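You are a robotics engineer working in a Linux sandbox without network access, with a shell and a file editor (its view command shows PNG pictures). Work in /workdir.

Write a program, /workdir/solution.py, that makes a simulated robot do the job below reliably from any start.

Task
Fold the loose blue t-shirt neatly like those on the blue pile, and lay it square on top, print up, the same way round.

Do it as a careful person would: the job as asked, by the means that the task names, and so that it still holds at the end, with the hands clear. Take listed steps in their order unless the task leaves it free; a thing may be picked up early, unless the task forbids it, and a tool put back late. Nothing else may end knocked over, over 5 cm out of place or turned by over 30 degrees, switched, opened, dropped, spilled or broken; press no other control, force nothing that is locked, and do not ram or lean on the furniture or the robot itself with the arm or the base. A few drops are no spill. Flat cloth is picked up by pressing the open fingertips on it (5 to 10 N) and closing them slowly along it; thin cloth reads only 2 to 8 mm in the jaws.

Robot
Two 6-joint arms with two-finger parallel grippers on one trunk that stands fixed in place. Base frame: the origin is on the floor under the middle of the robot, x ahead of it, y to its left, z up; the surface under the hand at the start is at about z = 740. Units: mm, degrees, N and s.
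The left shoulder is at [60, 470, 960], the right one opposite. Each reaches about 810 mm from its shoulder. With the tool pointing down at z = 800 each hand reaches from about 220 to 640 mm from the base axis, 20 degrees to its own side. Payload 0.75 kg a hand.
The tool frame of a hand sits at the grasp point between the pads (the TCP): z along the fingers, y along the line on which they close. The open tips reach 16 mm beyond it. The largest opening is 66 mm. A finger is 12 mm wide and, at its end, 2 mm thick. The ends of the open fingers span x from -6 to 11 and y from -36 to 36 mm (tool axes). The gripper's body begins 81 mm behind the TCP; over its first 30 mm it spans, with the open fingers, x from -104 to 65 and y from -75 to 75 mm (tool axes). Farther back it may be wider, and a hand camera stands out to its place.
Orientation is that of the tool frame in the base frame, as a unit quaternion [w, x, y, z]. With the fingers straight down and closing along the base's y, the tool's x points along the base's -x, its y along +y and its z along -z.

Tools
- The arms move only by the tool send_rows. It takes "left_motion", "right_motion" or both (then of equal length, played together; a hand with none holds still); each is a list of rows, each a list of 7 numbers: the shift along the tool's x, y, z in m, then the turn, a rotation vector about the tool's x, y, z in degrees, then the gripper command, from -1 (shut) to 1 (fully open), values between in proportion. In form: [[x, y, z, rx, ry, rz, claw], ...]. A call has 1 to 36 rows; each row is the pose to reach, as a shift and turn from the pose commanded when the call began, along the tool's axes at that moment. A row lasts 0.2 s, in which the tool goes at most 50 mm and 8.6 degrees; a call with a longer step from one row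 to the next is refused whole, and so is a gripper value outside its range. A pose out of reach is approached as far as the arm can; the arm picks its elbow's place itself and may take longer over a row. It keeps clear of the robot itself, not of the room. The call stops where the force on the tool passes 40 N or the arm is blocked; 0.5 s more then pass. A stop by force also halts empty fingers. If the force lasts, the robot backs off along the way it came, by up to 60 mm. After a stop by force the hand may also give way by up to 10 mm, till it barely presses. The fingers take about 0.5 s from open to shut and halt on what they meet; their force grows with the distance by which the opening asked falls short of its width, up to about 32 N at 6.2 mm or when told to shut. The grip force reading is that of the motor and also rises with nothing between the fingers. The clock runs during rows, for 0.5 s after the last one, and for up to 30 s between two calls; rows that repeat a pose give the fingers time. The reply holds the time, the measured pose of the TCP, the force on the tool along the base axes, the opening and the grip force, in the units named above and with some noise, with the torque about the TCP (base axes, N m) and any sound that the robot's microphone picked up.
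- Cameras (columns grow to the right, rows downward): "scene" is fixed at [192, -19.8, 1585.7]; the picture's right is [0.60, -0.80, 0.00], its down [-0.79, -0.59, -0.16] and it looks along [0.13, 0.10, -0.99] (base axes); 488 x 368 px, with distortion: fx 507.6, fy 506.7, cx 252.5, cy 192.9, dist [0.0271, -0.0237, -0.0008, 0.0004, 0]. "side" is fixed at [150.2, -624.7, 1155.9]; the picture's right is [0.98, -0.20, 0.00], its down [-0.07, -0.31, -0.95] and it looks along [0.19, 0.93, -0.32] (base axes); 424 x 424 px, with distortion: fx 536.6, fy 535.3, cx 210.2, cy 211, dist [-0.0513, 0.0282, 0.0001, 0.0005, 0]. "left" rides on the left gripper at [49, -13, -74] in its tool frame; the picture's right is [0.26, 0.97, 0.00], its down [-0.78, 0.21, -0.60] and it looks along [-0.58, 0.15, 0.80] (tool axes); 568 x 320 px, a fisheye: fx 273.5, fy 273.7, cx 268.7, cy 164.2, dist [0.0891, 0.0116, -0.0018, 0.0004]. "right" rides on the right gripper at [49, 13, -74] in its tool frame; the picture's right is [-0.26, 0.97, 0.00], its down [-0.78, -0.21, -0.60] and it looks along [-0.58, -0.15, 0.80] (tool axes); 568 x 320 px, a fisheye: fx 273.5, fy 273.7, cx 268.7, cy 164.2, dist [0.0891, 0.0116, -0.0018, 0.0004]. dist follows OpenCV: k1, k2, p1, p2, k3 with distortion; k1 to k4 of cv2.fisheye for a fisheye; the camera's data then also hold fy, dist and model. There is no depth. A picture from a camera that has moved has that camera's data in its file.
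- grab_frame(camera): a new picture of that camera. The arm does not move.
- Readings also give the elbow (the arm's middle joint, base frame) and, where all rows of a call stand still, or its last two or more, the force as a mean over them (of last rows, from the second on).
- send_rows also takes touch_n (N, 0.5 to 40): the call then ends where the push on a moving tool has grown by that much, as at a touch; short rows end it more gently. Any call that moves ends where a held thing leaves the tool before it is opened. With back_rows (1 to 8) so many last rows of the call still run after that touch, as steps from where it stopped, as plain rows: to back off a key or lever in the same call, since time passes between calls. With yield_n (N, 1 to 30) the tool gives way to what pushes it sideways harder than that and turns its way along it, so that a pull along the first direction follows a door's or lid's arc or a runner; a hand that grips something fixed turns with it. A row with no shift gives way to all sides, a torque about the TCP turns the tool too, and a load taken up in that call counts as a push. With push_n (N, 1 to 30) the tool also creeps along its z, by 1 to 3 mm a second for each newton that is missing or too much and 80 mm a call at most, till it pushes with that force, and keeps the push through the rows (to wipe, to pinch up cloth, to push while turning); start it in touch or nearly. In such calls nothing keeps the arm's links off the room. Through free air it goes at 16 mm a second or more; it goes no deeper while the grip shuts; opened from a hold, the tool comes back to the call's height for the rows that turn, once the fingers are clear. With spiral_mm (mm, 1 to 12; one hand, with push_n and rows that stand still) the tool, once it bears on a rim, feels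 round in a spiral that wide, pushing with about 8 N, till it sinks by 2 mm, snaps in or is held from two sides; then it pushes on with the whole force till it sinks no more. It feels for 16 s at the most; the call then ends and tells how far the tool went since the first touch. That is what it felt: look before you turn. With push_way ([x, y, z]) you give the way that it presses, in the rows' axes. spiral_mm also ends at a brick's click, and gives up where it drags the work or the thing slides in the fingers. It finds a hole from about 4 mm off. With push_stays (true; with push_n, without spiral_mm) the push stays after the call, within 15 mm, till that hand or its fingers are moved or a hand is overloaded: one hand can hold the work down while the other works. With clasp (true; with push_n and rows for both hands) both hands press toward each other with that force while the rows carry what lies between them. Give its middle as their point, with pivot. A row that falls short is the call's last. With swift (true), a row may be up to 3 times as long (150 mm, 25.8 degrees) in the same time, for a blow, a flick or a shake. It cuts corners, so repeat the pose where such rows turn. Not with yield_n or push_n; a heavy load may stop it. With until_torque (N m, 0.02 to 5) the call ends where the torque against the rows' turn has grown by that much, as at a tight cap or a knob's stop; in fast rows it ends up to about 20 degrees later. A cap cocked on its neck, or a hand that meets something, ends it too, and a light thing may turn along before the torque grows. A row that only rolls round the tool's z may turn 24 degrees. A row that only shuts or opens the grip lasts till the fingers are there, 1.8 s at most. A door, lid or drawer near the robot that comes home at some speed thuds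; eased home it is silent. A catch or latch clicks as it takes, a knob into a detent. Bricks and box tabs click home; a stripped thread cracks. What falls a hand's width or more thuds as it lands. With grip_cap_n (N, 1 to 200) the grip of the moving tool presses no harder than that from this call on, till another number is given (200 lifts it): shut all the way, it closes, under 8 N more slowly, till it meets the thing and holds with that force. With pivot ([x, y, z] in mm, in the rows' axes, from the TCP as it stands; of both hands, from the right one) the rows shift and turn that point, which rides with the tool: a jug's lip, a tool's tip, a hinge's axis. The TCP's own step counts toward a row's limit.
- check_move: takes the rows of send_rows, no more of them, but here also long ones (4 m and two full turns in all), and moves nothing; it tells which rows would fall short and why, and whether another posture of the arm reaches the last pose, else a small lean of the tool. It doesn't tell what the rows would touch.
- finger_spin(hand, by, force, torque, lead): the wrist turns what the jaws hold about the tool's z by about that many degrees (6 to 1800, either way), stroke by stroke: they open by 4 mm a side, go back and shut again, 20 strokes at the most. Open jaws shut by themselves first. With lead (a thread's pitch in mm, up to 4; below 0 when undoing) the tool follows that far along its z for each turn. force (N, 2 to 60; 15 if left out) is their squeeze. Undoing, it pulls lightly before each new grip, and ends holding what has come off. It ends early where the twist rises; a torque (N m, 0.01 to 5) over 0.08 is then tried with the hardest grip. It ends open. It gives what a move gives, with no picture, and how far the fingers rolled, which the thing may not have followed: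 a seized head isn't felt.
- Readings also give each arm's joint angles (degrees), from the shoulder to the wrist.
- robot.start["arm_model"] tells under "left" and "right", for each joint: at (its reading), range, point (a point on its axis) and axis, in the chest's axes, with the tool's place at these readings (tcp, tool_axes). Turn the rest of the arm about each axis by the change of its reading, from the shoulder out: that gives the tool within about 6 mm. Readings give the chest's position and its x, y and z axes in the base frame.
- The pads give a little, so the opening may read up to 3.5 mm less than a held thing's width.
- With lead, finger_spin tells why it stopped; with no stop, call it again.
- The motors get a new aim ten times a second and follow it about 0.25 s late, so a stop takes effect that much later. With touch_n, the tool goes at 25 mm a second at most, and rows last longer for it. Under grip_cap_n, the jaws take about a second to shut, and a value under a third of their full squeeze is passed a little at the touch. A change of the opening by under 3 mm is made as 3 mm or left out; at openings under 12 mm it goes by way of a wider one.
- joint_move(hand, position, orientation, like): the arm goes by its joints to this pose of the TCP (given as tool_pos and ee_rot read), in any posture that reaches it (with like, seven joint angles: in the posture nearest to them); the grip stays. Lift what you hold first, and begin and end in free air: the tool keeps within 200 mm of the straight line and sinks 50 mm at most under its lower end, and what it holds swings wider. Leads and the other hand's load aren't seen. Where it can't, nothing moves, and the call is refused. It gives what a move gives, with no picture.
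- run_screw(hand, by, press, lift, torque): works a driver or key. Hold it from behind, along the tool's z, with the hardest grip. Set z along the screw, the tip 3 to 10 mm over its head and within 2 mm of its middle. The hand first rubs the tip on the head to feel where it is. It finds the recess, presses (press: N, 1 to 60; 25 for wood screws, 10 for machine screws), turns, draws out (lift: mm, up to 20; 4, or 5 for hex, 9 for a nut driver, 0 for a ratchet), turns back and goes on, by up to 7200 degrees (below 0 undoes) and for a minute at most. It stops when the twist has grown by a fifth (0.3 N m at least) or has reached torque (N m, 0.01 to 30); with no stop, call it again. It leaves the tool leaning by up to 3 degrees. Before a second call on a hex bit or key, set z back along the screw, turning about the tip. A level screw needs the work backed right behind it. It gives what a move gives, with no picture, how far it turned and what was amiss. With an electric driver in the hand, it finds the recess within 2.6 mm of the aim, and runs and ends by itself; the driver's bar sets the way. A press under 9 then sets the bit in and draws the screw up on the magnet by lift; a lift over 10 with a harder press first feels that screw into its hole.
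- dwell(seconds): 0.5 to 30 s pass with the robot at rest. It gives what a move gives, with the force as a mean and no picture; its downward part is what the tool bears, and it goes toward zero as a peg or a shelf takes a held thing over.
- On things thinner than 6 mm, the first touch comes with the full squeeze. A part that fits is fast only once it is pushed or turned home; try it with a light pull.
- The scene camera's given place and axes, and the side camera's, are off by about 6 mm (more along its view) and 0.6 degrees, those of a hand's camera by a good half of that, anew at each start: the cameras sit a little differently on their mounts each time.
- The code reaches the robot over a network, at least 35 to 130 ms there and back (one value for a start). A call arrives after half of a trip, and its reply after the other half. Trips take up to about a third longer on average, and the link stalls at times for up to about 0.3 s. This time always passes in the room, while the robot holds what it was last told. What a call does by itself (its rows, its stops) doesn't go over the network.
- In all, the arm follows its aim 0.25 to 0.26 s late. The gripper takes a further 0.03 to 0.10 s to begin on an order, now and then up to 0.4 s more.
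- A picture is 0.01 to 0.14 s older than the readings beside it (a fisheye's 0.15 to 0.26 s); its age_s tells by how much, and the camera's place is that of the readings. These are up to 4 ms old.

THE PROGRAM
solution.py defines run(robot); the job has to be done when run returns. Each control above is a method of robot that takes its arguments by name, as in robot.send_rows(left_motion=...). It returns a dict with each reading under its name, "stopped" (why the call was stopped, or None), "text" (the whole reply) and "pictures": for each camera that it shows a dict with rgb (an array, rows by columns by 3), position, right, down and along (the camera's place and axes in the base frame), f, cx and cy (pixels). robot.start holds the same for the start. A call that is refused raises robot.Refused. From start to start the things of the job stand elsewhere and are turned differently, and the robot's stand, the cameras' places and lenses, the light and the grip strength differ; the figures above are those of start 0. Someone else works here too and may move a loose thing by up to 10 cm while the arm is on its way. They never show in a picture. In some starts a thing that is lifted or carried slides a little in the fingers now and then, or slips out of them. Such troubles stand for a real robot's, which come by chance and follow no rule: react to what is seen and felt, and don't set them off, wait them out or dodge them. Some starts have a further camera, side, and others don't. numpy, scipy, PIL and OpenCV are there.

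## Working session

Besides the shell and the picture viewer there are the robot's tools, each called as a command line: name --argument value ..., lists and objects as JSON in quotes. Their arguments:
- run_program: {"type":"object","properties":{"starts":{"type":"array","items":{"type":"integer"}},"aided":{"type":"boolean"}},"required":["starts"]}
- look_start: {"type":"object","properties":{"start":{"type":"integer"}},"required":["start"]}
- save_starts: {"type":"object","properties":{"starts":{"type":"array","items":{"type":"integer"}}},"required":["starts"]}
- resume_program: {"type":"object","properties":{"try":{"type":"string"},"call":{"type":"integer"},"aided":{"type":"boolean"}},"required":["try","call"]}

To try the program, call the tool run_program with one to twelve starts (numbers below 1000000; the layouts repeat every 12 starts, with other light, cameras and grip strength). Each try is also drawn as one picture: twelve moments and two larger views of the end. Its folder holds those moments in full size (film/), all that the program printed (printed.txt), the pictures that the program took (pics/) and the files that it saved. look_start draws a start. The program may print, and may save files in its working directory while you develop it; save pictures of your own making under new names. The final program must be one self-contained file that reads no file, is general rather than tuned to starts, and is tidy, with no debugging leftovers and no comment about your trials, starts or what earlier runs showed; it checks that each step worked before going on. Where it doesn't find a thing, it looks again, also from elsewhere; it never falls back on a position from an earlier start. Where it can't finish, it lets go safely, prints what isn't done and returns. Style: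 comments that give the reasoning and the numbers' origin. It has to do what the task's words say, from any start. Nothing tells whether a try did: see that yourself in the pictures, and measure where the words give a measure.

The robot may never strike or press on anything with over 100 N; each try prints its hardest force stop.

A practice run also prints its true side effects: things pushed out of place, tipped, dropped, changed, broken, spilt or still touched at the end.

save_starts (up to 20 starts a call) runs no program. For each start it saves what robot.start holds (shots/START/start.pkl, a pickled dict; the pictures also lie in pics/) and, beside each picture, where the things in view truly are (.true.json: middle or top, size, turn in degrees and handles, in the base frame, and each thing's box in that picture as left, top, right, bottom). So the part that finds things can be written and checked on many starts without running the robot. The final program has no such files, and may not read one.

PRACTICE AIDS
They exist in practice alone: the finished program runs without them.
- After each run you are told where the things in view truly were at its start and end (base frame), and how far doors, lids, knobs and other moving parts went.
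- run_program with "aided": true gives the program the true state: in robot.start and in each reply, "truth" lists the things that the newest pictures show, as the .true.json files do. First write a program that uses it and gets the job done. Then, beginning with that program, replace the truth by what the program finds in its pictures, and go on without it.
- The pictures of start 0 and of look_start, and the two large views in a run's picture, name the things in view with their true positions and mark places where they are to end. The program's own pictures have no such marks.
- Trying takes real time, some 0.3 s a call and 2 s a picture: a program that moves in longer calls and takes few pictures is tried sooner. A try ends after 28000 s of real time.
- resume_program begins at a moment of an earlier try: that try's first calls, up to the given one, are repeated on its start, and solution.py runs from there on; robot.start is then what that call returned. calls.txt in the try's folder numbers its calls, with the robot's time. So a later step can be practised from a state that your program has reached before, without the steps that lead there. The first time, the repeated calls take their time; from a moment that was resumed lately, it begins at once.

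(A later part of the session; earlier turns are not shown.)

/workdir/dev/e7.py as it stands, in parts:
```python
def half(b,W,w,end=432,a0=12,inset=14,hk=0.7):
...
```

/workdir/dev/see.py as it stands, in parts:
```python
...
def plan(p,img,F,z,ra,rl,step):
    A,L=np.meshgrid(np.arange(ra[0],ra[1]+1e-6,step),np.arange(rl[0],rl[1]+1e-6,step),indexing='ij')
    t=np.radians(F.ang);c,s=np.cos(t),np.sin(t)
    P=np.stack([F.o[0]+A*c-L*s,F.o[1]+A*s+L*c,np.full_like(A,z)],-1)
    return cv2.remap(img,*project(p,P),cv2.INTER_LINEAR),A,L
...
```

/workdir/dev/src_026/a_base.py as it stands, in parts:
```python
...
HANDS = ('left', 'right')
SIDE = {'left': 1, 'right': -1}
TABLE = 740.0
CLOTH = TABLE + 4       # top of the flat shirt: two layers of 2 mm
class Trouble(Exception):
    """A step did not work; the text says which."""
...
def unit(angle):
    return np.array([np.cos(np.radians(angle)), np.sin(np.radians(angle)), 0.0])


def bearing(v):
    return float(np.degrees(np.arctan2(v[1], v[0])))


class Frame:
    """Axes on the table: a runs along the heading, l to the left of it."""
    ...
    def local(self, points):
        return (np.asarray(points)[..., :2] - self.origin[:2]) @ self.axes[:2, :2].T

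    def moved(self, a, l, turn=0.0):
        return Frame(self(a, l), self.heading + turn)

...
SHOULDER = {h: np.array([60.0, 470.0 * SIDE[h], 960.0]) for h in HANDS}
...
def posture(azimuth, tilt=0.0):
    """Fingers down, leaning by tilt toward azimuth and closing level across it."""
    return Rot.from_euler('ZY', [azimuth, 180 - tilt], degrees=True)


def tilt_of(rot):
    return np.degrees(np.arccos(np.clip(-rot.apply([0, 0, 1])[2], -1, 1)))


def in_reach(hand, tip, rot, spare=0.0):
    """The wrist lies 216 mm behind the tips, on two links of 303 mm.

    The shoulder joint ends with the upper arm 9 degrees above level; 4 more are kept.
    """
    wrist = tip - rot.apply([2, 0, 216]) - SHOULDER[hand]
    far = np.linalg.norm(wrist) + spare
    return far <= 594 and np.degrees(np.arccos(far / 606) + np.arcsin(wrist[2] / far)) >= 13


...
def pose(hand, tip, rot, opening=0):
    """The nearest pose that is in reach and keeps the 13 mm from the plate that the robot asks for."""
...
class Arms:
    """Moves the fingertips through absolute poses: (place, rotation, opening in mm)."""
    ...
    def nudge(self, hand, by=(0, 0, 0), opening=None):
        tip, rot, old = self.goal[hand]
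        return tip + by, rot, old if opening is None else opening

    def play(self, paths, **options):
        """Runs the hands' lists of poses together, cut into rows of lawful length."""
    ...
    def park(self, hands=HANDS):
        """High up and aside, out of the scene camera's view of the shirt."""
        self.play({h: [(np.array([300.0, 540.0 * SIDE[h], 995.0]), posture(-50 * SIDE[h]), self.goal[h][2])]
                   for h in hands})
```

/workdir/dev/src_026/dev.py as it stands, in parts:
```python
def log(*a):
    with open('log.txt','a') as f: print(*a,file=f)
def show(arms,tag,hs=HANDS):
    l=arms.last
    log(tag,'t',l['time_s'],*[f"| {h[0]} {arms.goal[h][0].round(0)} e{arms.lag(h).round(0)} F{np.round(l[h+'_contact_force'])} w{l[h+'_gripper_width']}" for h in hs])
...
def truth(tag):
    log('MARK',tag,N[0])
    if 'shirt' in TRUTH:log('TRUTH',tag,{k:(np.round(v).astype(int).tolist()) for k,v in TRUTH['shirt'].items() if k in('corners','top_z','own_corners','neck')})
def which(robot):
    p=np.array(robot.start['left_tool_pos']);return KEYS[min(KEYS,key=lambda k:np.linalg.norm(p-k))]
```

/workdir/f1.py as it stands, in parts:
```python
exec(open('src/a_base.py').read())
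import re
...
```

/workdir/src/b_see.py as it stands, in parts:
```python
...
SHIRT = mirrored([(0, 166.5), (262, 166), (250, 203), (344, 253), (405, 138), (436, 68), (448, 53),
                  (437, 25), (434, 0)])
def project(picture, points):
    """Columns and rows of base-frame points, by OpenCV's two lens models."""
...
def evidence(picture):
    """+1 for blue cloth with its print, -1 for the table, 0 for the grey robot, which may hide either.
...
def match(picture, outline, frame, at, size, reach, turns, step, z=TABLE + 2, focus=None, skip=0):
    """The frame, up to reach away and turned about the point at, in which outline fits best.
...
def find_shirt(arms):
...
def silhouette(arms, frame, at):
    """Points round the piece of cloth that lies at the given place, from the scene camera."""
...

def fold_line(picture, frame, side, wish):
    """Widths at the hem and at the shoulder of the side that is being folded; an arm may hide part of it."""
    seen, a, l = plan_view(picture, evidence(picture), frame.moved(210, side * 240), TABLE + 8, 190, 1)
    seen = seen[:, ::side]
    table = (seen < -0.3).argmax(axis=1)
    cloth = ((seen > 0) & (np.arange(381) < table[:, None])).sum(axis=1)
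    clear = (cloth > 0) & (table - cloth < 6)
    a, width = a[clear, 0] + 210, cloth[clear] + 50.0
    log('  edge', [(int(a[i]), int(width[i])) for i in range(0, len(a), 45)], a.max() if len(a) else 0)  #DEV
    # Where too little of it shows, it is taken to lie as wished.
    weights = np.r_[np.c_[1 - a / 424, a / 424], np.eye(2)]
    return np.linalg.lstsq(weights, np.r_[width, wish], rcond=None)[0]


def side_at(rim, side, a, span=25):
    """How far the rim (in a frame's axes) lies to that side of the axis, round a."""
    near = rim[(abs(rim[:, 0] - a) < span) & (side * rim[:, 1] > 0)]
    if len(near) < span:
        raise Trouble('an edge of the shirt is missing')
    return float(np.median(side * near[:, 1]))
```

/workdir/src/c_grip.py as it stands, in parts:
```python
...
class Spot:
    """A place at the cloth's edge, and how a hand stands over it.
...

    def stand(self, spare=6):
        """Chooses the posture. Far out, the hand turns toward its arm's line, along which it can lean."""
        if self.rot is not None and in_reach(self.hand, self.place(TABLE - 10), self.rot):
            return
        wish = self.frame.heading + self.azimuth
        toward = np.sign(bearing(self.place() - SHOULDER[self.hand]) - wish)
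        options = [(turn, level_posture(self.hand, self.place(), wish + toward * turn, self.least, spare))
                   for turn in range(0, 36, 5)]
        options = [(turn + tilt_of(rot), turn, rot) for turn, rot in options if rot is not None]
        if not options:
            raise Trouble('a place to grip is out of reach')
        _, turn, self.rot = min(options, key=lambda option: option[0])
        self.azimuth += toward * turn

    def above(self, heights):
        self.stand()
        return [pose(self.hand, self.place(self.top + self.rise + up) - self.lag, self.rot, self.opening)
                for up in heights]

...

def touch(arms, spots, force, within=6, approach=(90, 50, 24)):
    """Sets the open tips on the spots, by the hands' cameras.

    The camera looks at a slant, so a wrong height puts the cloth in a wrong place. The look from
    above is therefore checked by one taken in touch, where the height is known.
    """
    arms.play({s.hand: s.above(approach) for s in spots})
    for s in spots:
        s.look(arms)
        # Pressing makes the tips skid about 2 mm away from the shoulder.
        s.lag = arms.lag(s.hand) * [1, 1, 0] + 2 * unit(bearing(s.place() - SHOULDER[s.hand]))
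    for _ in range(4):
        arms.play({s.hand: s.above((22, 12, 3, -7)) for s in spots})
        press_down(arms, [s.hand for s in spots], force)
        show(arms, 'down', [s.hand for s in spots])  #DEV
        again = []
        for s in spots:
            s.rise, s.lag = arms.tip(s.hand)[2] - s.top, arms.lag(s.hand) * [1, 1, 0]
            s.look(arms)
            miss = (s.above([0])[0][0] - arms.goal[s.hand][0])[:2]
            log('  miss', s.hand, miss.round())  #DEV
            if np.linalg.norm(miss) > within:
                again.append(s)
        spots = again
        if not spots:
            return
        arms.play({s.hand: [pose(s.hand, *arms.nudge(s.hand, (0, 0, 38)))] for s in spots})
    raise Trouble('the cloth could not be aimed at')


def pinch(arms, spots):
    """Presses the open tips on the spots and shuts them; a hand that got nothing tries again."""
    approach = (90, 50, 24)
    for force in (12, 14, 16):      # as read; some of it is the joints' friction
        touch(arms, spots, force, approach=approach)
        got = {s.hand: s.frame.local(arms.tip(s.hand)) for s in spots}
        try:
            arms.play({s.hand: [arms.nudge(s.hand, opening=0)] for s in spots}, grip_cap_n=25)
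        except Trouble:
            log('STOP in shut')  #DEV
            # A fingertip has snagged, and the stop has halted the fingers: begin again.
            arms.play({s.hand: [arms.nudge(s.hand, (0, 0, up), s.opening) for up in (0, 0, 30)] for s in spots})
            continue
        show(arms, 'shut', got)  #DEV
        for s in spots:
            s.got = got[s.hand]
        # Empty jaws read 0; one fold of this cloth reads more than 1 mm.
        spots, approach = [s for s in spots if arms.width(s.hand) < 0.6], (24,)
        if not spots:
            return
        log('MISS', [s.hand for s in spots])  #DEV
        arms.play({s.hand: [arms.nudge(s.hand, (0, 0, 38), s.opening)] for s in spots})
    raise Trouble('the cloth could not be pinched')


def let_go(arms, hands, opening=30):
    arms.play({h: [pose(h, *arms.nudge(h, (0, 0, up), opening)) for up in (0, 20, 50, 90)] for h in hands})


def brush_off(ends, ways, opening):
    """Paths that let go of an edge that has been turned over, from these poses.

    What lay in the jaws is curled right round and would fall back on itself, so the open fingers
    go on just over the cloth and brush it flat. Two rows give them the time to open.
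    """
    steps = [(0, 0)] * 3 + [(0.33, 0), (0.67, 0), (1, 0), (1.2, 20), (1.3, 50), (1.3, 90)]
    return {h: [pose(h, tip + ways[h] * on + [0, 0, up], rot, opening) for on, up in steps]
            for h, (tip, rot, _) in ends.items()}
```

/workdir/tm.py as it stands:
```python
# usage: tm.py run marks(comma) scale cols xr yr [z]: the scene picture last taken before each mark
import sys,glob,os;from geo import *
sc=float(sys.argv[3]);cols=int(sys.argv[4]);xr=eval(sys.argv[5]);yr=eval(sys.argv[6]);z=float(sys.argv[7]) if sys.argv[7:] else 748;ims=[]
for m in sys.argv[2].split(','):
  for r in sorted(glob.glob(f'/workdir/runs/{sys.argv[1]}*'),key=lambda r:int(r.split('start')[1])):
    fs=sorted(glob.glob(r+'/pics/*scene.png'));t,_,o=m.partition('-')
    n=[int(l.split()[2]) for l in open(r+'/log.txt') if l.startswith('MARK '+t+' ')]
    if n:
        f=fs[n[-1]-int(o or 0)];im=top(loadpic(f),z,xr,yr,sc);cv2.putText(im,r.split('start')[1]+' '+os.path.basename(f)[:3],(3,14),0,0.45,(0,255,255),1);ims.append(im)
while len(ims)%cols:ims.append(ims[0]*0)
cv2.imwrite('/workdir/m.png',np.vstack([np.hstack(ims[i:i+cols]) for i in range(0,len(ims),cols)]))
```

View /workdir/m.png

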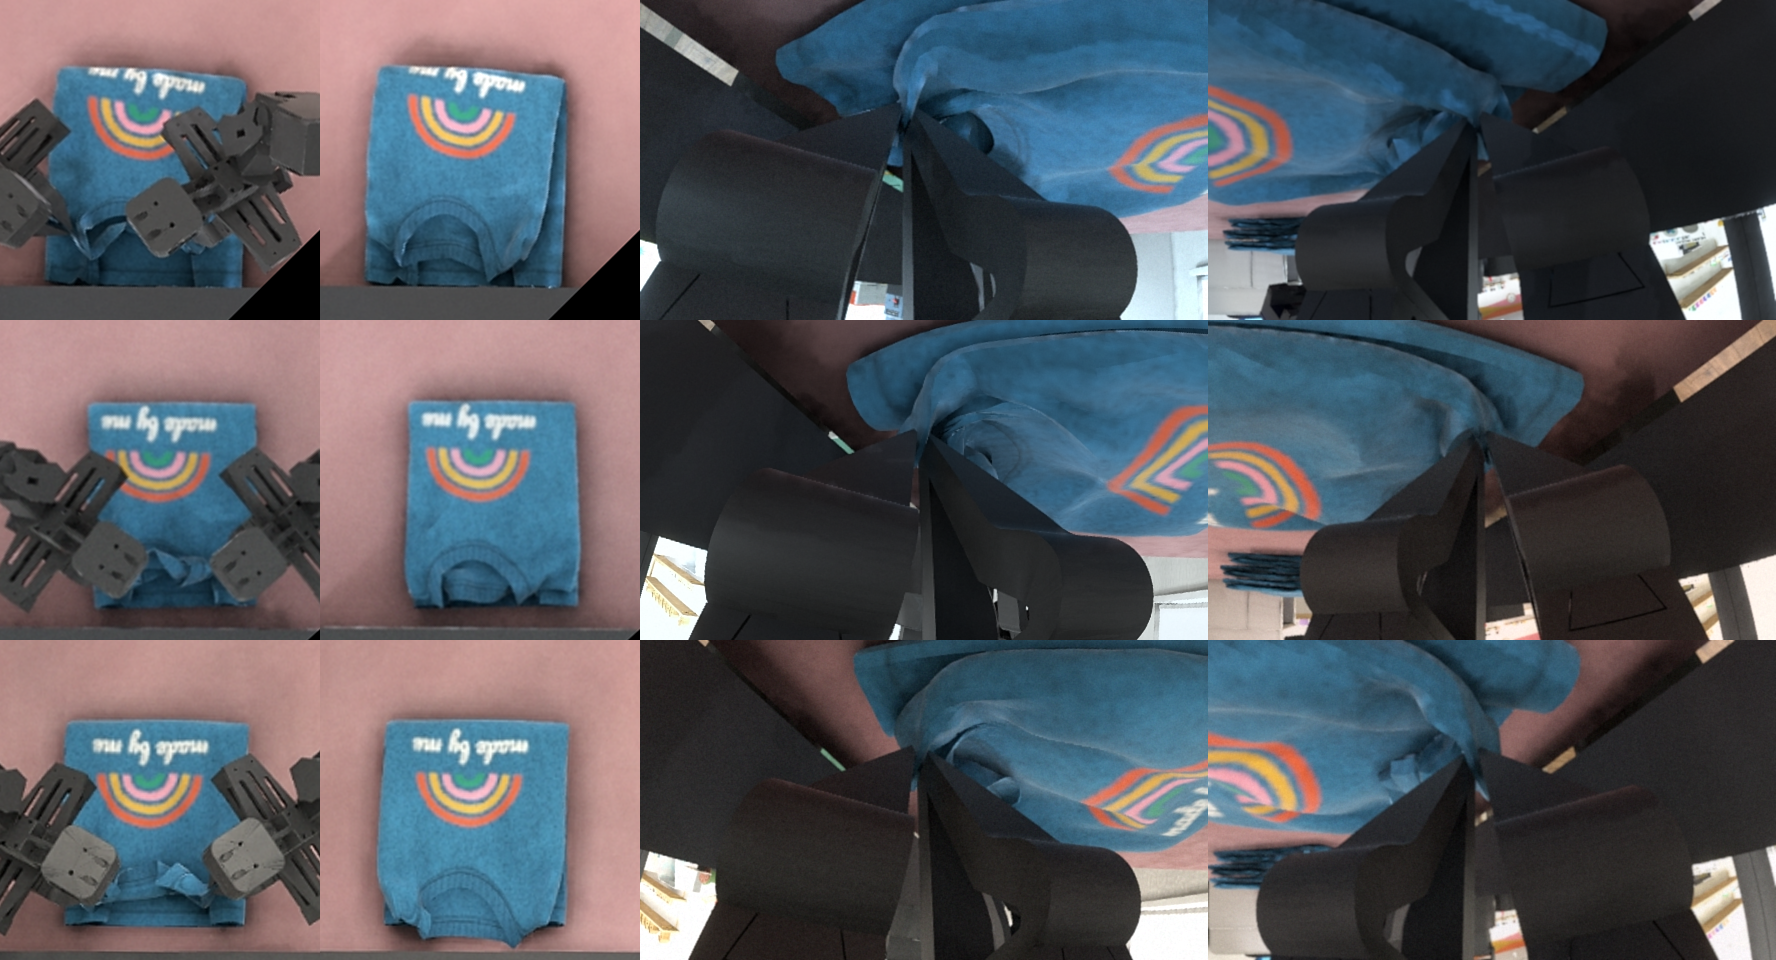

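```bash
cd /workdir; cp -r src dev/src_028; cat > src/d_fold.py <<'E'

# ----------------------------------------------------------------- folding

# The shirts on the pile are 189 mm wide and 229 mm long. Half of this one is 218 mm long.
HALF_WIDTH, FOLDED_LENGTH = 92, 220
SHOULDER_AT = 424       # from the hem to where a side fold meets the shoulder


def hand_on(side):
    return 'left' if side > 0 else 'right'


def locate(arms, outline, frame, reach=60, skip=0):
    """Where the shirt, with this outline, has got to from frame."""
    picture = arms.picture('scene')
    frame, _ = match(picture, outline, frame, (225, 0), 290, reach, range(-16, 17, 2), 3, skip=skip)
    frame, fit = match(picture, outline, frame, (225, 0), 290, 6, np.arange(-2, 2.1, 0.5), 1.5, skip=skip)
    log('locate', frame.origin[:2].round(), round(frame.heading, 1), round(fit, 2))  #DEV
    if fit < 0.85:
        raise Trouble('the shirt does not lie as it should')
    return frame, picture


def dragged(frame, held, pull, spread):
    """Where cloth gets to when its point held is pulled along: a plate with even friction.

    The middle of its weight lies 240 mm from the hem, and the weight a mean of spread from there.
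    """
    for _ in range(6):
        arm, step = frame(*held) - frame(240, 0), pull / 6
        turn = np.degrees(np.cross(arm, step)[2] / (spread ** 2 + arm @ arm))
        frame = Frame(frame(*held) + step, frame.heading + turn).moved(-held[0], -held[1])
    return frame


def drag(arms, hand, pull, turn):
    tip, rot, _ = arms.goal[hand]
    arms.play({hand: [pose(hand, tip + pull * u, Rot.from_euler('z', turn * u, degrees=True) * rot)
                      for u in np.linspace(0, 1, 3 + int(np.linalg.norm(pull) / 15))]})


def mirror(point, line):
    """Where point gets to by a fold along the line through two points."""
    across = unit(bearing(line[1] - line[0]) + 90)[:2]
    return point - 2 * across * (across @ (point - line[0]))


def side_fold(widths, side):
    return np.c_[(0, SHOULDER_AT), side * widths]


def fold_side(arms, frame, outline, side, widths, centre):
    """Turns one side over the back by its cuff; the rest of that side follows like a page.

    widths are those to be left at the hem and at the shoulder. With centre, the shirt is first
    pulled by that cuff to the middle between the arms.
    """
    hand, edge, inward = hand_on(side), np.array([315, 237.5 * side]), unit(-62 * side)[:2]
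    # Across the cuff, one finger 11 mm off the cloth and one 23 mm on it. More stays curled up.
    cuff = Spot(hand, SHIRT, frame, edge, edge + 6 * inward, 28 * side, 34)
    pinch(arms, [cuff])
    held, offset = cuff.got + 17 * inward, cuff.frame.origin - frame.origin
    arms.play({hand: [pose(hand, cuff.frame(*cuff.got, CLOTH + cuff.rise + 10), cuff.rot)]})
    pull = np.array([0, -frame(SHOULDER_AT, 0)[1] / 1.1, 0])    # the shirt turns a little as it comes
    if centre and side * pull[1] > 15:
        log('pull', pull.round())  #DEV
        goal = dragged(frame, held, pull, 155)
        drag(arms, hand, pull, goal.heading - frame.heading)
        frame, _ = locate(arms, outline, goal)
        truth('pulled')  #DEV

    # The cloth needs 14 mm to turn up into the jaws. A low arc rolls the fold right down to the hem.
    start, begun = arms.goal[hand][0], bearing(arms.goal[hand][1].apply([-1, 0, 0]))
    end = mirror(held, side_fold(widths, side)) + (VAR['ca'], (14 + VAR['cl']) * side)
    end = frame(*end, CLOTH + cuff.rise + VAR['gap'] + 4 * centre) + offset
    arms.play({hand: [pose(hand, start + (end - start) * (1 - np.cos(u * np.pi)) / 2
                           + np.sin(u * np.pi) * (VAR['bow'] * frame.axes[0] + [0, 0, VAR['arc']]),
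                           posture(begun + (frame.heading - 28 * side - begun) * u))
                      for u in np.linspace(0, 1, 17)]})

    # A fold can be drawn in but not pushed out, so it is laid wide and then drawn in by sight.
    for tries in range(3):
        show(arms, 'end', [hand])  #DEV
        frame, picture = locate(arms, outline, frame, 30, side)
        truth('hold%d' % centre)  #DEV
        a, width = edge_beyond(picture, frame.moved(0, 0, 90 * side), 50, -side * np.arange(20, 400))
        lies = line_through(-side * a, width, (0, SHOULDER_AT), widths)
        pull = mirror(held, side_fold(np.minimum(lies, widths), side)) - mirror(held, side_fold(lies, side))
        log('  lies', lies.round(), 'wish', np.round(widths), 'pull', pull.round(), [(int(-side * a[i]), int(width[i])) for i in range(0, len(a), 50)])  #DEV
        if (lies - widths).max() < 6 or tries == 2:
            break
        drag(arms, hand, pull @ frame.axes[:2] * min(1, 25 / np.linalg.norm(pull)), 0)
    let_go(arms, [hand], 34)
    arms.park([hand])
    return frame


def fold_sides(arms):
    frame = find_shirt(arms)
    # A hand reaches across the shirt only if it lies toward that hand's side.
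    side = 1 if frame(330, 0)[1] > 0 else -1
    frame = fold_side(arms, frame, SHIRT, side, np.full(2, HALF_WIDTH), False)

    frame, _ = locate(arms, SHIRT, frame, skip=side)
    rim = frame.local(silhouette(arms, frame, (225, 0)))
    first = np.array([side_at(rim, side, a) for a in (40, 190, 360)])
    log('first', first.round())  #DEV
    truth('first')  #DEV
    outline = np.array([(0, first[0]), (190, first[1]), (SHOULDER_AT, first[2]), *SHIRT[5:]]) * [1, side]
    widths = np.clip(2 * HALF_WIDTH - first[[0, 2]], HALF_WIDTH - 6, HALF_WIDTH + 4)
    return fold_side(arms, frame, outline, -side, widths, True)


def find_strip(arms, frame):
    """The frame of the shirt with both sides folded (origin at the middle of the hem), and its rim."""
    points = silhouette(arms, frame, (225, 0))
    for _ in range(2):
        rim = frame.local(points)
        near, far = [(side_at(rim, 1, a) - side_at(rim, -1, a)) / 2 for a in (70, 360)]
        frame = frame.moved(70, near, bearing((290, far - near))).moved(-70, 0)
        rim = frame.local(points)
        frame = frame.moved(np.median(rim[(abs(rim[:, 1]) < 60) & (rim[:, 0] < 200), 0]), 0)
    rim = frame.local(points)
    log('strip', frame.origin[:2].round(), round(frame.heading, 1), 'len', rim[:, 0].max().round(),  #DEV
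        'w', [round(side_at(rim, 1, a) + side_at(rim, -1, a)) for a in (35, 120, 220, 300, 380)], 'off', round(off_station(frame, 0), 1))  #DEV
    return frame, rim


def off_station(frame, spare):
    """By how many millimetres the strip misses the place where both hands can fold it in half.

    Leaning as far as it may, a hand reaches 705 mm from its shoulder, of which 15 are kept for
    its error. At the hem it must keep off the base plate.
    """
    far = max(np.linalg.norm((frame(410, 80 * SIDE[h]) - SHOULDER[h])[:2]) for h in HANDS) - 690
    near = 175 - min(frame(0, l)[0] for l in (-80, 80))
    return np.linalg.norm(np.maximum([far + spare, near + spare, 3 * (abs(frame.heading) - 9) + spare], 0))


def draw_back(arms, frame, rim):
    """Pulls the strip by a corner of the hem until its far end is in reach. Pushed cloth would buckle."""
    for _ in range(3):
        if off_station(frame, 0) < 2:
            break
        plans = [(side, length * unit(frame.heading + side * slant)) for side in (1, -1)
                 for length in range(10, 130, 5) for slant in range(90, 201, 10)]
        side, pull = min(plans, key=lambda plan: off_station(dragged(frame, (35, 80 * plan[0]), plan[1], 125), 9)
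                         + 0.1 * np.linalg.norm(plan[1]))
        goal, width = dragged(frame, (35, 80 * side), pull, 125), side_at(rim, side, 35)
        log('pull', side, pull.round(), 'to', goal.origin.round(), round(goal.heading))  #DEV
        corner = Spot(hand_on(side), rim, frame, (25, width * side), (35, (width - 6) * side), -180 * side, 36,
                      z=TABLE + 6, least=16)
        pinch(arms, [corner], within=9)
        arms.play({corner.hand: [pose(corner.hand, corner.frame(*corner.got, CLOTH + corner.rise + 10), corner.rot)]})
        drag(arms, corner.hand, pull, goal.heading - frame.heading)
        let_go(arms, [corner.hand], 36)
        arms.park([corner.hand])
        frame, rim = find_strip(arms, goal)
    return frame, rim


def fold_in_half(arms, frame, rim):
    """Lays the collar end over the hem, by both shoulder corners, which brings the print up."""
    corners = []
    for side in (1, -1):
        diagonal = unit(45 * side)[:2]
        corner = rim[np.argmax(rim @ diagonal)]
        corners.append(Spot(hand_on(side), rim, frame, corner, corner - VAR['deep'] * diagonal, -45 * side, 40, z=TABLE + 7))
    log('corners', [s.edge.round() for s in corners])  #DEV
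    # The thick corner curls up round a pressing finger, which blurs the look taken in touch.
    pinch(arms, corners, within=13)

    wish, paths = np.array([(FOLDED_LENGTH, -80), (FOLDED_LENGTH, 80)]), {}
    for s in corners:
        side, paths[s.hand] = SIDE[s.hand], []
        # The bend and the turn up into the jaws take 20 mm, and 14 more are left to be drawn in by sight.
        start = s.frame(*s.got, CLOTH + s.rise + 12)
        end = frame(*(mirror(s.got, wish) + (34, VAR['ll'] * side)), CLOTH + VAR['lz'])
        for u in np.linspace(0, 1, 25):
            tip = start + (end - start) * (1 - np.cos(u * np.pi)) / 2 + np.sin(u * np.pi) * np.array([0, -4 * side, VAR['lh']])
            # Each hand turns as its corner does, and lands leaning inward, which keeps the two apart.
            k = np.clip((u - 0.1) / 0.7, 0, 1)
            tilt = tilt_of(s.rot) * (1 - k) + 34 * k + 8 * np.sin(k * np.pi)
            paths[s.hand].append(pose(s.hand, tip, posture(frame.heading + s.azimuth * (1 - k) - 128 * side * k, tilt)))
    arms.play(paths)

    for tries in range(3):
        show(arms, 'land')  #DEV
        l, a = edge_beyond(arms.picture('scene'), frame, 120, np.arange(-70, 71), TABLE + 15)
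        truth('land')  #DEV
        lies = line_through(l, a, wish[:, 1], wish[:, 0])
        # One end of the fold may have to go in beyond the wish for the fold to be square.
        aim = np.full(2, min(FOLDED_LENGTH, lies.min() + 2))
        pulls = {s.hand: mirror(s.got, np.c_[aim, wish[:, 1]]) - mirror(s.got, np.c_[lies, wish[:, 1]]) for s in corners}
        log('  fold', lies.round(1), len(l), {h: p.round() for h, p in pulls.items()})  #DEV
        longest = max(np.linalg.norm(pull) for pull in pulls.values())
        if longest < 7 or tries == 2:
            break
        arms.play({h: [pose(h, *arms.nudge(h, pull @ frame.axes[:2] * u * min(1, 30 / longest))) for u in (0.3, 0.7, 1)]
                   for h, pull in pulls.items()})
    let_go(arms, HANDS, 34)
    arms.play({h: [pose(h, frame(120, SIDE[h] * 170, CLOTH + 170), posture(frame.heading - 110 * SIDE[h], 36), 34)] for h in HANDS})
    arms.park()
    arms.picture('scene'); truth('half')  #DEV
E
python - <<'E'
s=open('src/b_see.py').read()
a=s.index('def fold_line');b=s.index('def side_at')
s=s[:a]+'''def edge_beyond(picture, frame, start, lanes, z=TABLE + 8):
    """Where the cloth ends along each lane l, going along a from start. Lanes that an arm hides are left out."""
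    steps = np.arange(start, start + 200)
    seen = cv2.remap(evidence(picture), *project(picture, frame(steps, lanes[:, None], z)), cv2.INTER_LINEAR)
    table = (seen < -0.3).argmax(axis=1)
    cloth = np.where((seen > 0) & (steps - start < table[:, None]), steps, 0).max(axis=1)
    clear = (cloth > 0) & (table + start - cloth < 7)
    return lanes[clear], cloth[clear] + 0.5


def line_through(xs, ys, ends, wish):
    """The best line's values at the two ends. Where too little shows, it is taken to lie as wished."""
    share = (xs - ends[0]) / (ends[1] - ends[0])
    return np.linalg.lstsq(np.r_[np.c_[1 - share, share], 0.5 * np.eye(2)], np.r_[ys, 0.5 * wish], rcond=None)[0]


'''+s[b:]
open('src/b_see.py','w').write(s)
s=open('src/c_grip.py').read()
s=s.replace("def pinch(arms, spots):","def pinch(arms, spots, within=6):").replace("touch(arms, spots, force, approach=approach)","touch(arms, spots, force, within, approach)")
s=s.replace("def touch(arms, spots, force, within=6, approach=(90, 50, 24)):","def touch(arms, spots, force, within, approach):")
s=s.replace("    for _ in range(4):\n        arms.play({s.hand: s.above((22","    for slack in (1, 1.3, 2, 3):\n        arms.play({s.hand: s.above((22").replace("if np.linalg.norm(miss) > within:","if np.linalg.norm(miss) > within * slack:")
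s=s[:s.index('def brush_off')].rstrip()+'\n'
s=s.replace("def stand(self, spare=6):","def stand(self, spare=4):")
open('src/c_grip.py','w').write(s)
s=open('src/a_base.py').read()
s=s.replace("4 more are kept","2 more are kept").replace(">= 13\n",">= 11\n")
open('src/a_base.py','w').write(s)
E
cat > src/x3.py <<'E'
VAR={}
def run(robot):
    arms=Arms(robot);k=which(robot);VAR.update(cl=8,gap=18,arc=32,ca=7,bow=(0,12)[k%2],deep=12,ll=-2,lz=30,lh=120);log(VAR)
    try:
        arms.park();F,rim=find_strip(arms,fold_sides(arms));truth('second');F,rim=draw_back(arms,F,rim);truth('drawn');fold_in_half(arms,F,rim)
    except Trouble as e:
        log('TROUBLE',e);print(e)
E
python mk.py x3
```

```text
(no output)
```

run_program --starts '[0,1,2,4,5,6,9,10]' --aided true

```text
start 0: the program ran to its end; ended at 89 s after 70 calls; force stops 0; side effects: none; picture: runs/029_start0/film.png
truly, at the start (base frame, mm): blue t-shirt middle [457.0, -1.0, 742.0], its own corners (two of the hem, then the upper outer ends) [[304.0, -242.0, 742.0], [180.0, 67.0, 742.0], [469.0, 276.0, 743.0], [657.0, -192.0, 743.0]], the middle of its top edge [645.0, 75.0, 742.0], 100% lying open; folded blue t-shirt middle [363.0, 419.0, 792.0], turned -88.0 degrees; folded blue t-shirt middle [376.0, 420.0, 771.0], turned -87.0 degrees; folded blue t-shirt middle [369.0, 423.0, 750.0], turned -90.0 degrees
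truly, at the end (base frame, mm): blue t-shirt middle [328.0, -25.0, 755.0], its own corners (two of the hem, then the upper outer ends) [[228.0, -106.0, 746.0], [211.0, 41.0, 747.0], [321.0, -33.0, 745.0], [357.0, -64.0, 758.0]], the middle of its top edge [231.0, -26.0, 746.0], 28% lying open; folded blue t-shirt middle [363.0, 419.0, 792.0], turned -88.0 degrees; folded blue t-shirt middle [376.0, 420.0, 771.0], turned -87.0 degrees; folded blue t-shirt middle [369.0, 423.0, 750.0], turned -90.0 degrees

start 1: the program ran to its end; ended at 81 s after 57 calls; force stops 0; side effects: none; picture: runs/029_start1/film.png
truly, at the start (base frame, mm): blue t-shirt middle [432.0, 64.0, 742.0], its own corners (two of the hem, then the upper outer ends) [[191.0, -89.0, 742.0], [211.0, 244.0, 742.0], [562.0, 309.0, 743.0], [532.0, -195.0, 743.0]], the middle of its top edge [635.0, 52.0, 742.0], 100% lying open
truly, at the end (base frame, mm): blue t-shirt middle [338.0, 39.0, 755.0], its own corners (two of the hem, then the upper outer ends) [[217.0, 0.0, 748.0], [236.0, 126.0, 747.0], [338.0, 48.0, 745.0], [350.0, 11.0, 745.0]], the middle of its top edge [249.0, 50.0, 746.0], 29% lying open; folded blue t-shirt middle [372.0, 536.0, 792.0], turned -116.0 degrees; folded blue t-shirt middle [379.0, 533.0, 771.0], turned -115.0 degrees; folded blue t-shirt middle [376.0, 541.0, 750.0], turned -117.0 degrees

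start 2: the program ran to its end; ended at 84 s after 65 calls; force stops 0; side effects: none; picture: runs/029_start2/film.png
truly, at the start (base frame, mm): blue t-shirt middle [458.0, 93.0, 742.0], its own corners (two of the hem, then the upper outer ends) [[243.0, -95.0, 742.0], [212.0, 237.0, 742.0], [549.0, 355.0, 743.0], [596.0, -148.0, 743.0]], the middle of its top edge [660.0, 112.0, 742.0], 100% lying open
truly, at the end (base frame, mm): blue t-shirt middle [329.0, -46.0, 755.0], its own corners (two of the hem, then the upper outer ends) [[222.0, -94.0, 757.0], [209.0, 19.0, 747.0], [356.0, 7.0, 751.0], [341.0, -47.0, 745.0]], the middle of its top edge [235.0, -59.0, 748.0], 29% lying open; folded blue t-shirt middle [398.0, 500.0, 792.0], turned -115.0 degrees; folded blue t-shirt middle [405.0, 496.0, 771.0], turned -113.0 degrees; folded blue t-shirt middle [401.0, 506.0, 750.0], turned -116.0 degrees

start 4: the program ran to its end; ended at 84 s after 67 calls; force stops 0; side effects: none; picture: runs/029_start4/film.png
truly, at the start (base frame, mm): blue t-shirt middle [451.0, 41.0, 742.0], its own corners (two of the hem, then the upper outer ends) [[212.0, -115.0, 742.0], [228.0, 218.0, 742.0], [578.0, 287.0, 743.0], [554.0, -217.0, 743.0]], the middle of its top edge [654.0, 31.0, 742.0], 100% lying open; folded blue t-shirt middle [339.0, 468.0, 792.0], turned -106.0 degrees; folded blue t-shirt middle [347.0, 460.0, 771.0], turned -105.0 degrees; folded blue t-shirt middle [342.0, 469.0, 750.0], turned -108.0 degrees
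truly, at the end (base frame, mm): blue t-shirt middle [305.0, 60.0, 755.0], its own corners (two of the hem, then the upper outer ends) [[191.0, 0.0, 746.0], [207.0, 142.0, 747.0], [326.0, 78.0, 752.0], [327.0, 22.0, 745.0]], the middle of its top edge [208.0, 89.0, 746.0], 29% lying open; folded blue t-shirt middle [339.0, 468.0, 792.0], turned -106.0 degrees; folded blue t-shirt middle [347.0, 460.0, 771.0], turned -105.0 degrees; folded blue t-shirt middle [342.0, 469.0, 750.0], turned -108.0 degrees

start 5: the program ran to its end; ended at 87 s after 69 calls; force stops 0; side effects: print tee is still touched; picture: runs/029_start5/film.png
truly, at the start (base frame, mm): blue t-shirt middle [446.0, -66.0, 742.0], its own corners (two of the hem, then the upper outer ends) [[228.0, -250.0, 742.0], [202.0, 82.0, 742.0], [541.0, 194.0, 743.0], [580.0, -308.0, 743.0]], the middle of its top edge [648.0, -50.0, 742.0], 100% lying open; folded blue t-shirt middle [395.0, 393.0, 792.0], turned -90.0 degrees
truly, at the end (base frame, mm): blue t-shirt middle [454.0, -18.0, 749.0], its own corners (two of the hem, then the upper outer ends) [[247.0, -129.0, 747.0], [222.0, 9.0, 747.0], [571.0, -48.0, 760.0], [553.0, 9.0, 758.0]], the middle of its top edge [643.0, 26.0, 755.0], 53% lying open; folded blue t-shirt middle [407.0, 392.0, 771.0], turned -89.0 degrees; folded blue t-shirt middle [395.0, 393.0, 792.0], turned -90.0 degrees; folded blue t-shirt middle [399.0, 396.0, 750.0], turned -92.0 degrees
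a move was stopped: stopped in row 5 (right hand): the held thing left the tool; the commanded pose is now the measured one

start 6: the program ran to its end; ended at 92 s after 71 calls; force stops 0; side effects: none; picture: runs/029_start6/film.png
truly, at the start (base frame, mm): blue t-shirt middle [444.0, -66.0, 742.0], its own corners (two of the hem, then the upper outer ends) [[216.0, -238.0, 742.0], [209.0, 95.0, 742.0], [553.0, 189.0, 743.0], [565.0, -316.0, 743.0]], the middle of its top edge [647.0, -61.0, 742.0], 100% lying open; folded blue t-shirt middle [398.0, 495.0, 792.0], turned -70.0 degrees; folded blue t-shirt middle [409.0, 496.0, 771.0], turned -69.0 degrees; folded blue t-shirt middle [402.0, 501.0, 750.0], turned -72.0 degrees
truly, at the end (base frame, mm): blue t-shirt middle [321.0, -57.0, 754.0], its own corners (two of the hem, then the upper outer ends) [[205.0, -147.0, 747.0], [195.0, 11.0, 746.0], [292.0, -55.0, 745.0], [380.0, -79.0, 757.0]], the middle of its top edge [234.0, -73.0, 746.0], 30% lying open; folded blue t-shirt middle [398.0, 495.0, 792.0], turned -70.0 degrees; folded blue t-shirt middle [409.0, 496.0, 771.0], turned -69.0 degrees; folded blue t-shirt middle [402.0, 501.0, 750.0], turned -72.0 degrees

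start 9: the program ran to its end; ended at 85 s after 72 calls; force stops 0; side effects: none; picture: runs/029_start9/film.png
truly, at the start (base frame, mm): blue t-shirt middle [451.0, 53.0, 742.0], its own corners (two of the hem, then the upper outer ends) [[223.0, -119.0, 742.0], [216.0, 214.0, 742.0], [560.0, 308.0, 743.0], [572.0, -197.0, 742.0]], the middle of its top edge [654.0, 57.0, 742.0], 100% lying open; folded blue t-shirt middle [388.0, 442.0, 792.0], turned -79.0 degrees; folded blue t-shirt middle [400.0, 447.0, 771.0], turned -77.0 degrees; folded blue t-shirt middle [393.0, 452.0, 750.0], turned -80.0 degrees
truly, at the end (base frame, mm): blue t-shirt middle [310.0, 58.0, 754.0], its own corners (two of the hem, then the upper outer ends) [[185.0, 5.0, 748.0], [214.0, 144.0, 747.0], [295.0, 57.0, 745.0], [342.0, 15.0, 745.0]], the middle of its top edge [216.0, 90.0, 746.0], 29% lying open; folded blue t-shirt middle [388.0, 442.0, 792.0], turned -79.0 degrees; folded blue t-shirt middle [400.0, 447.0, 771.0], turned -77.0 degrees; folded blue t-shirt middle [393.0, 452.0, 750.0], turned -80.0 degrees

start 10: the program ran to its end; ended at 97 s after 76 calls; force stops 0; side effects: none; picture: runs/029_start10/film.png
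truly, at the start (base frame, mm): blue t-shirt middle [460.0, 68.0, 742.0], its own corners (two of the hem, then the upper outer ends) [[231.0, -102.0, 742.0], [226.0, 231.0, 742.0], [569.0, 321.0, 742.0], [579.0, -183.0, 743.0]], the middle of its top edge [663.0, 71.0, 742.0], 100% lying open; folded blue t-shirt middle [371.0, 412.0, 792.0], turned -70.0 degrees; folded blue t-shirt middle [382.0, 411.0, 771.0], turned -68.0 degrees; folded blue t-shirt middle [374.0, 416.0, 750.0], turned -71.0 degrees
truly, at the end (base frame, mm): blue t-shirt middle [324.0, 43.0, 754.0], its own corners (two of the hem, then the upper outer ends) [[219.0, -21.0, 746.0], [232.0, 122.0, 747.0], [341.0, 85.0, 745.0], [307.0, 16.0, 745.0]], the middle of its top edge [220.0, 49.0, 748.0], 29% lying open; folded blue t-shirt middle [371.0, 412.0, 792.0], turned -70.0 degrees; folded blue t-shirt middle [382.0, 411.0, 771.0], turned -68.0 degrees; folded blue t-shirt middle [374.0, 416.0, 750.0], turned -71.0 degrees
```

```bash
cd /workdir; cat > lg.sh <<'E'
for d in $(ls -d runs/$1_* | sort -t t -k3 -n); do echo == ${d##*start}; grep -E "${2:-lies|^first|strip|TROUBLE|SHORT|MISS|STOP|fold |^pull}" $d/log.txt | sed 's/np.float64//g;s/array//g' | cut -c1-${3:-150}; done
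E
sh lg.sh 029; python tm.py 029 pulled,second,drawn,half 2.2 8 "(160,680)" "(-230,230)"
```

```text
== 0
  lies [ 93. 101.] wish [92 92] pull [ -4. -14.] [(20, 94), (70, 95), (120, 94), (170, 95), (220, 95), (270, 97), (320, 100)]
  lies [96. 89.] wish [92 92] pull [ 3. -2.] [(20, 94), (70, 95), (120, 95), (170, 95), (220, 93), (270, 91), (320, 92)]
first [97. 95. 95.]
pull [  0. -64.   0.]
  lies [84. 80.] wish [87. 89.] pull [0. 0.] [(20, 83), (70, 82), (120, 82), (170, 81)]
strip [268. -99.] 12.3 len 441.0 w [180, 181, 181, 181, 189] off 43.5
pull 1 [-50.  55.   0.] to [205. -40.   0.] 4
strip [209. -37.] 3.2 len 445.0 w [176, 180, 184, 182, 188] off 0.0
  fold [213.4 211.7] 141 {'left': ([4., 5.]), 'right': ([0., 5.])}
== 1
  lies [ 92. 110.] wish [92 92] pull [-10. -28.] [(20, 93), (70, 94), (120, 95), (170, 100), (220, 100), (270, 102)]
  lies [89. 93.] wish [92 92] pull [-1. -2.] [(20, 89), (70, 90), (120, 90), (170, 90), (220, 90), (270, 92)]
first [92. 91. 98.]
pull [  0. -56.   0.]
  lies [102.  89.] wish [92. 86.] pull [4. 9.] [(20, 99), (70, 99), (120, 98), (170, 97), (220, 96), (270, 91)]
  lies [91. 83.] wish [92. 86.] pull [0. 0.] [(20, 91), (70, 89), (120, 88), (170, 86), (220, 87), (270, 86)]
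strip [213.  50.] -7.5 len 431.0 w [184, 183, 185, 186, 191] off 2.5
pull 1 [-15.  -1.   0.] to [200.  48.   0.] -6
strip [203.  53.] -6.9 len 431.0 w [181, 185, 188, 187, 190] off 0.0
  fold [163.9 163.6] 140 {'left': ([4., 1.]), 'right': ([3., 1.])}
== 2
  lies [109.  96.] wish [92 92] pull [  7. -15.] [(20, 111), (70, 108), (120, 104), (170, 103), (220, 101), (270, 98), (320, 101)]
  lies [91. 93.] wish [92 92] pull [-0. -1.] [(20, 93), (70, 92), (120, 91), (170, 90), (220, 89), (270, 90), (320, 95)]
first [95. 92. 97.]
pull [   0. -115.    0.]
  lies [82. 93.] wish [89. 87.] pull [-4. 10.] [(20, 80), (70, 83), (120, 85), (170, 85), (220, 87), (270, 89)]
  lies [82. 90.] wish [89. 87.] pull [-2.  5.] [(20, 80), (70, 83), (120, 85), (170, 85), (220, 86), (270, 87)]
strip [271.  31.] -5.2 len 439.0 w [183, 184, 185, 185, 191] off 51.5
pull -1 [-52. -74.   0.] to [205. -48.   0.] 5
strip [203. -53.] 6.3 len 442.0 w [178, 185, 187, 186, 190] off 0.0
  fold [212.6 219.8] 141 {'left': ([-12., -17.]), 'right': ([  3., -19.])}
  fold [213.3 213.4] 141 {'left': ([ 4., -0.]), 'right': ([ 4., -0.])}
== 4
  lies [95. 89.] wish [92 92] pull [ 2. -2.] [(20, 96), (70, 94), (120, 92), (170, 90), (220, 91), (270, 89), (320, 90)]
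first [96. 92. 91.]
pull [  0. -50.   0.]
  lies [ 85. 102.] wish [88. 93.] pull [-4. 13.] [(20, 84), (70, 87), (120, 89), (170, 91), (220, 96), (270, 93)]
  lies [81. 92.] wish [88. 93.] pull [0. 0.] [(20, 79), (70, 81), (120, 86), (170, 86), (220, 85), (270, 86)]
strip [239.  54.] -10.1 len 438.0 w [175, 180, 183, 182, 187] off 33.7
pull 1 [-39.  -7.   0.] to [206.  43.   0.] -5
strip [211.  49.] -6.1 len 438.0 w [175, 180, 186, 185, 188] off 0.0
  fold [217.7 131. ] 89 {'left': ([-124.,  236.]), 'right': ([-260.,  166.])}
  fold [221.5 114.2] 65 {'left': ([-181.,  277.]), 'right': ([-332.,  180.])}
  fold [188.7 150.9] 68 {'left': ([-24., 118.]), 'right': ([-96., 102.])}
== 5
  lies [101. 110.] wish [92 92] pull [-5. 32.] [(20, 102), (70, 102), (120, 103), (170, 104), (220, 105), (270, 104), (320, 108)]
  lies [99. 95.] wish [92 92] pull [2. 8.] [(20, 99), (70, 99), (120, 96), (170, 97), (220, 96), (270, 95), (320, 97)]
  lies [86. 93.] wish [92 92] pull [-0.  1.] [(20, 87), (70, 87), (120, 86), (170, 87), (220, 89), (270, 89), (320, 93)]
first [90. 91. 96.]
pull [ 0. 57.  0.]
  lies [101. 100.] wish [94. 88.] pull [ -3. -21.] [(20, 102), (70, 102), (120, 100), (170, 99), (220, 99), (270, 100), (320, 103)]
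  lies [101.  86.] wish [94. 88.] pull [ 4. -4.] [(20, 100), (70, 99), (120, 97), (170, 96), (220, 92), (270, 89)]
  lies [93. 83.] wish [94. 88.] pull [0. 0.] [(20, 92), (70, 90), (120, 90), (170, 89), (220, 85), (270, 87)]
strip [234. -47.] 7.8 len 444.0 w [187, 188, 186, 182, 185] off 23.5
pull -1 [-30.   1.   0.] to [208. -44.   0.] 5
strip [214. -54.] 6.8 len 447.0 w [187, 188, 188, 183, 183] off 0.0
MISS ['right']
TROUBLE a move was stopped: stopped in row 5 (right hand): the held thing left the tool; the commanded pose is now the measured one
== 6
  lies [ 92. 100.] wish [92 92] pull [-4. 12.] [(35, 94), (85, 94), (135, 94), (185, 94), (235, 95), (388, 103)]
  lies [95. 95.] wish [92 92] pull [0. 5.] [(37, 95), (87, 94), (137, 94), (187, 94), (237, 92), (392, 95)]
first [93. 93. 94.]
pull [ 0. 68.  0.]
  lies [96. 93.] wish [91. 90.] pull [ 1. -7.] [(20, 97), (70, 95), (120, 95), (170, 92), (220, 92), (270, 93), (320, 95)]
strip [253. -41.] 7.3 len 439.0 w [191, 190, 188, 189, 195] off 40.2
pull -1 [-48. -15.   0.] to [207. -55.   0.] 6
strip [213. -63.] 6.8 len 441.0 w [186, 190, 190, 190, 193] off 0.0
  fold [224.5 227.8] 141 {'left': ([-15.,  -8.]), 'right': ([-9., -8.])}
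  fold [217.  214.3] 140 {'left': ([4., 7.]), 'right': ([-2.,  7.])}
  fold [213.7 213.6] 138 {'left': ([4., 0.]), 'right': ([4., 0.])}
== 9
  lies [88. 93.] wish [92 92] pull [-1. -2.] [(20, 91), (70, 89), (120, 89), (170, 88), (220, 89), (270, 89), (320, 93), (370, 94)]
first [90. 88. 94.]
pull [  0. -62.   0.]
  lies [103. 100.] wish [94. 90.] pull [-1. 20.] [(20, 102), (70, 103), (120, 101), (170, 100), (220, 100), (270, 98)]
  lies [98. 92.] wish [94. 90.] pull [1. 5.] [(20, 97), (70, 96), (120, 95), (170, 95), (220, 95), (353, 93)]
strip [242.  22.] -4.0 len 433.0 w [190, 187, 186, 186, 189] off 26.7
pull 1 [-37.  16.   0.] to [206.  38.   0.] -4
strip [211.  38.] -3.7 len 437.0 w [191, 188, 187, 187, 188] off 0.0
  fold [215.9 158.9] 102 {'left': ([-52., 159.]), 'right': ([-151.,  123.])}
  fold [216.9 108.4] 141 {'left': ([-185.,  280.]), 'right': ([-331.,  181.])}
  fold [183.  203.3] 56 {'left': ([-43., -52.]), 'right': ([ -4., -56.])}
== 10
  lies [95. 95.] wish [92 92] pull [-0. -6.] [(20, 96), (70, 95), (120, 95), (170, 94), (220, 94), (270, 92), (320, 96)]
first [97. 94. 97.]
pull [  0. -79.   0.]
  lies [80. 98.] wish [87. 87.] pull [-6. 17.] [(20, 81), (70, 82), (120, 84), (170, 86), (220, 89), (270, 90), (320, 93)]
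  lies [77. 87.] wish [87. 87.] pull [0. 0.] [(20, 76), (70, 78), (120, 80), (170, 82), (220, 81), (270, 82), (320, 84)]
strip [249.  45.] -7.1 len 435.0 w [176, 179, 181, 182, 188] off 33.5
pull 1 [-53.  16.   0.] to [199.  59.   0.] -5
strip [207.  60.] -4.8 len 435.0 w [175, 180, 183, 183, 188] off 0.0
  fold [205.6 219.8] 140 {'left': ([-28., -34.]), 'right': ([  1., -37.])}
  fold [221.4 206.5] 141 {'left': ([ 1., 38.]), 'right': ([-30.,  36.])}
  fold [212.5 211.8] 141 {'left': ([4., 2.]), 'right': ([3., 2.])}
```

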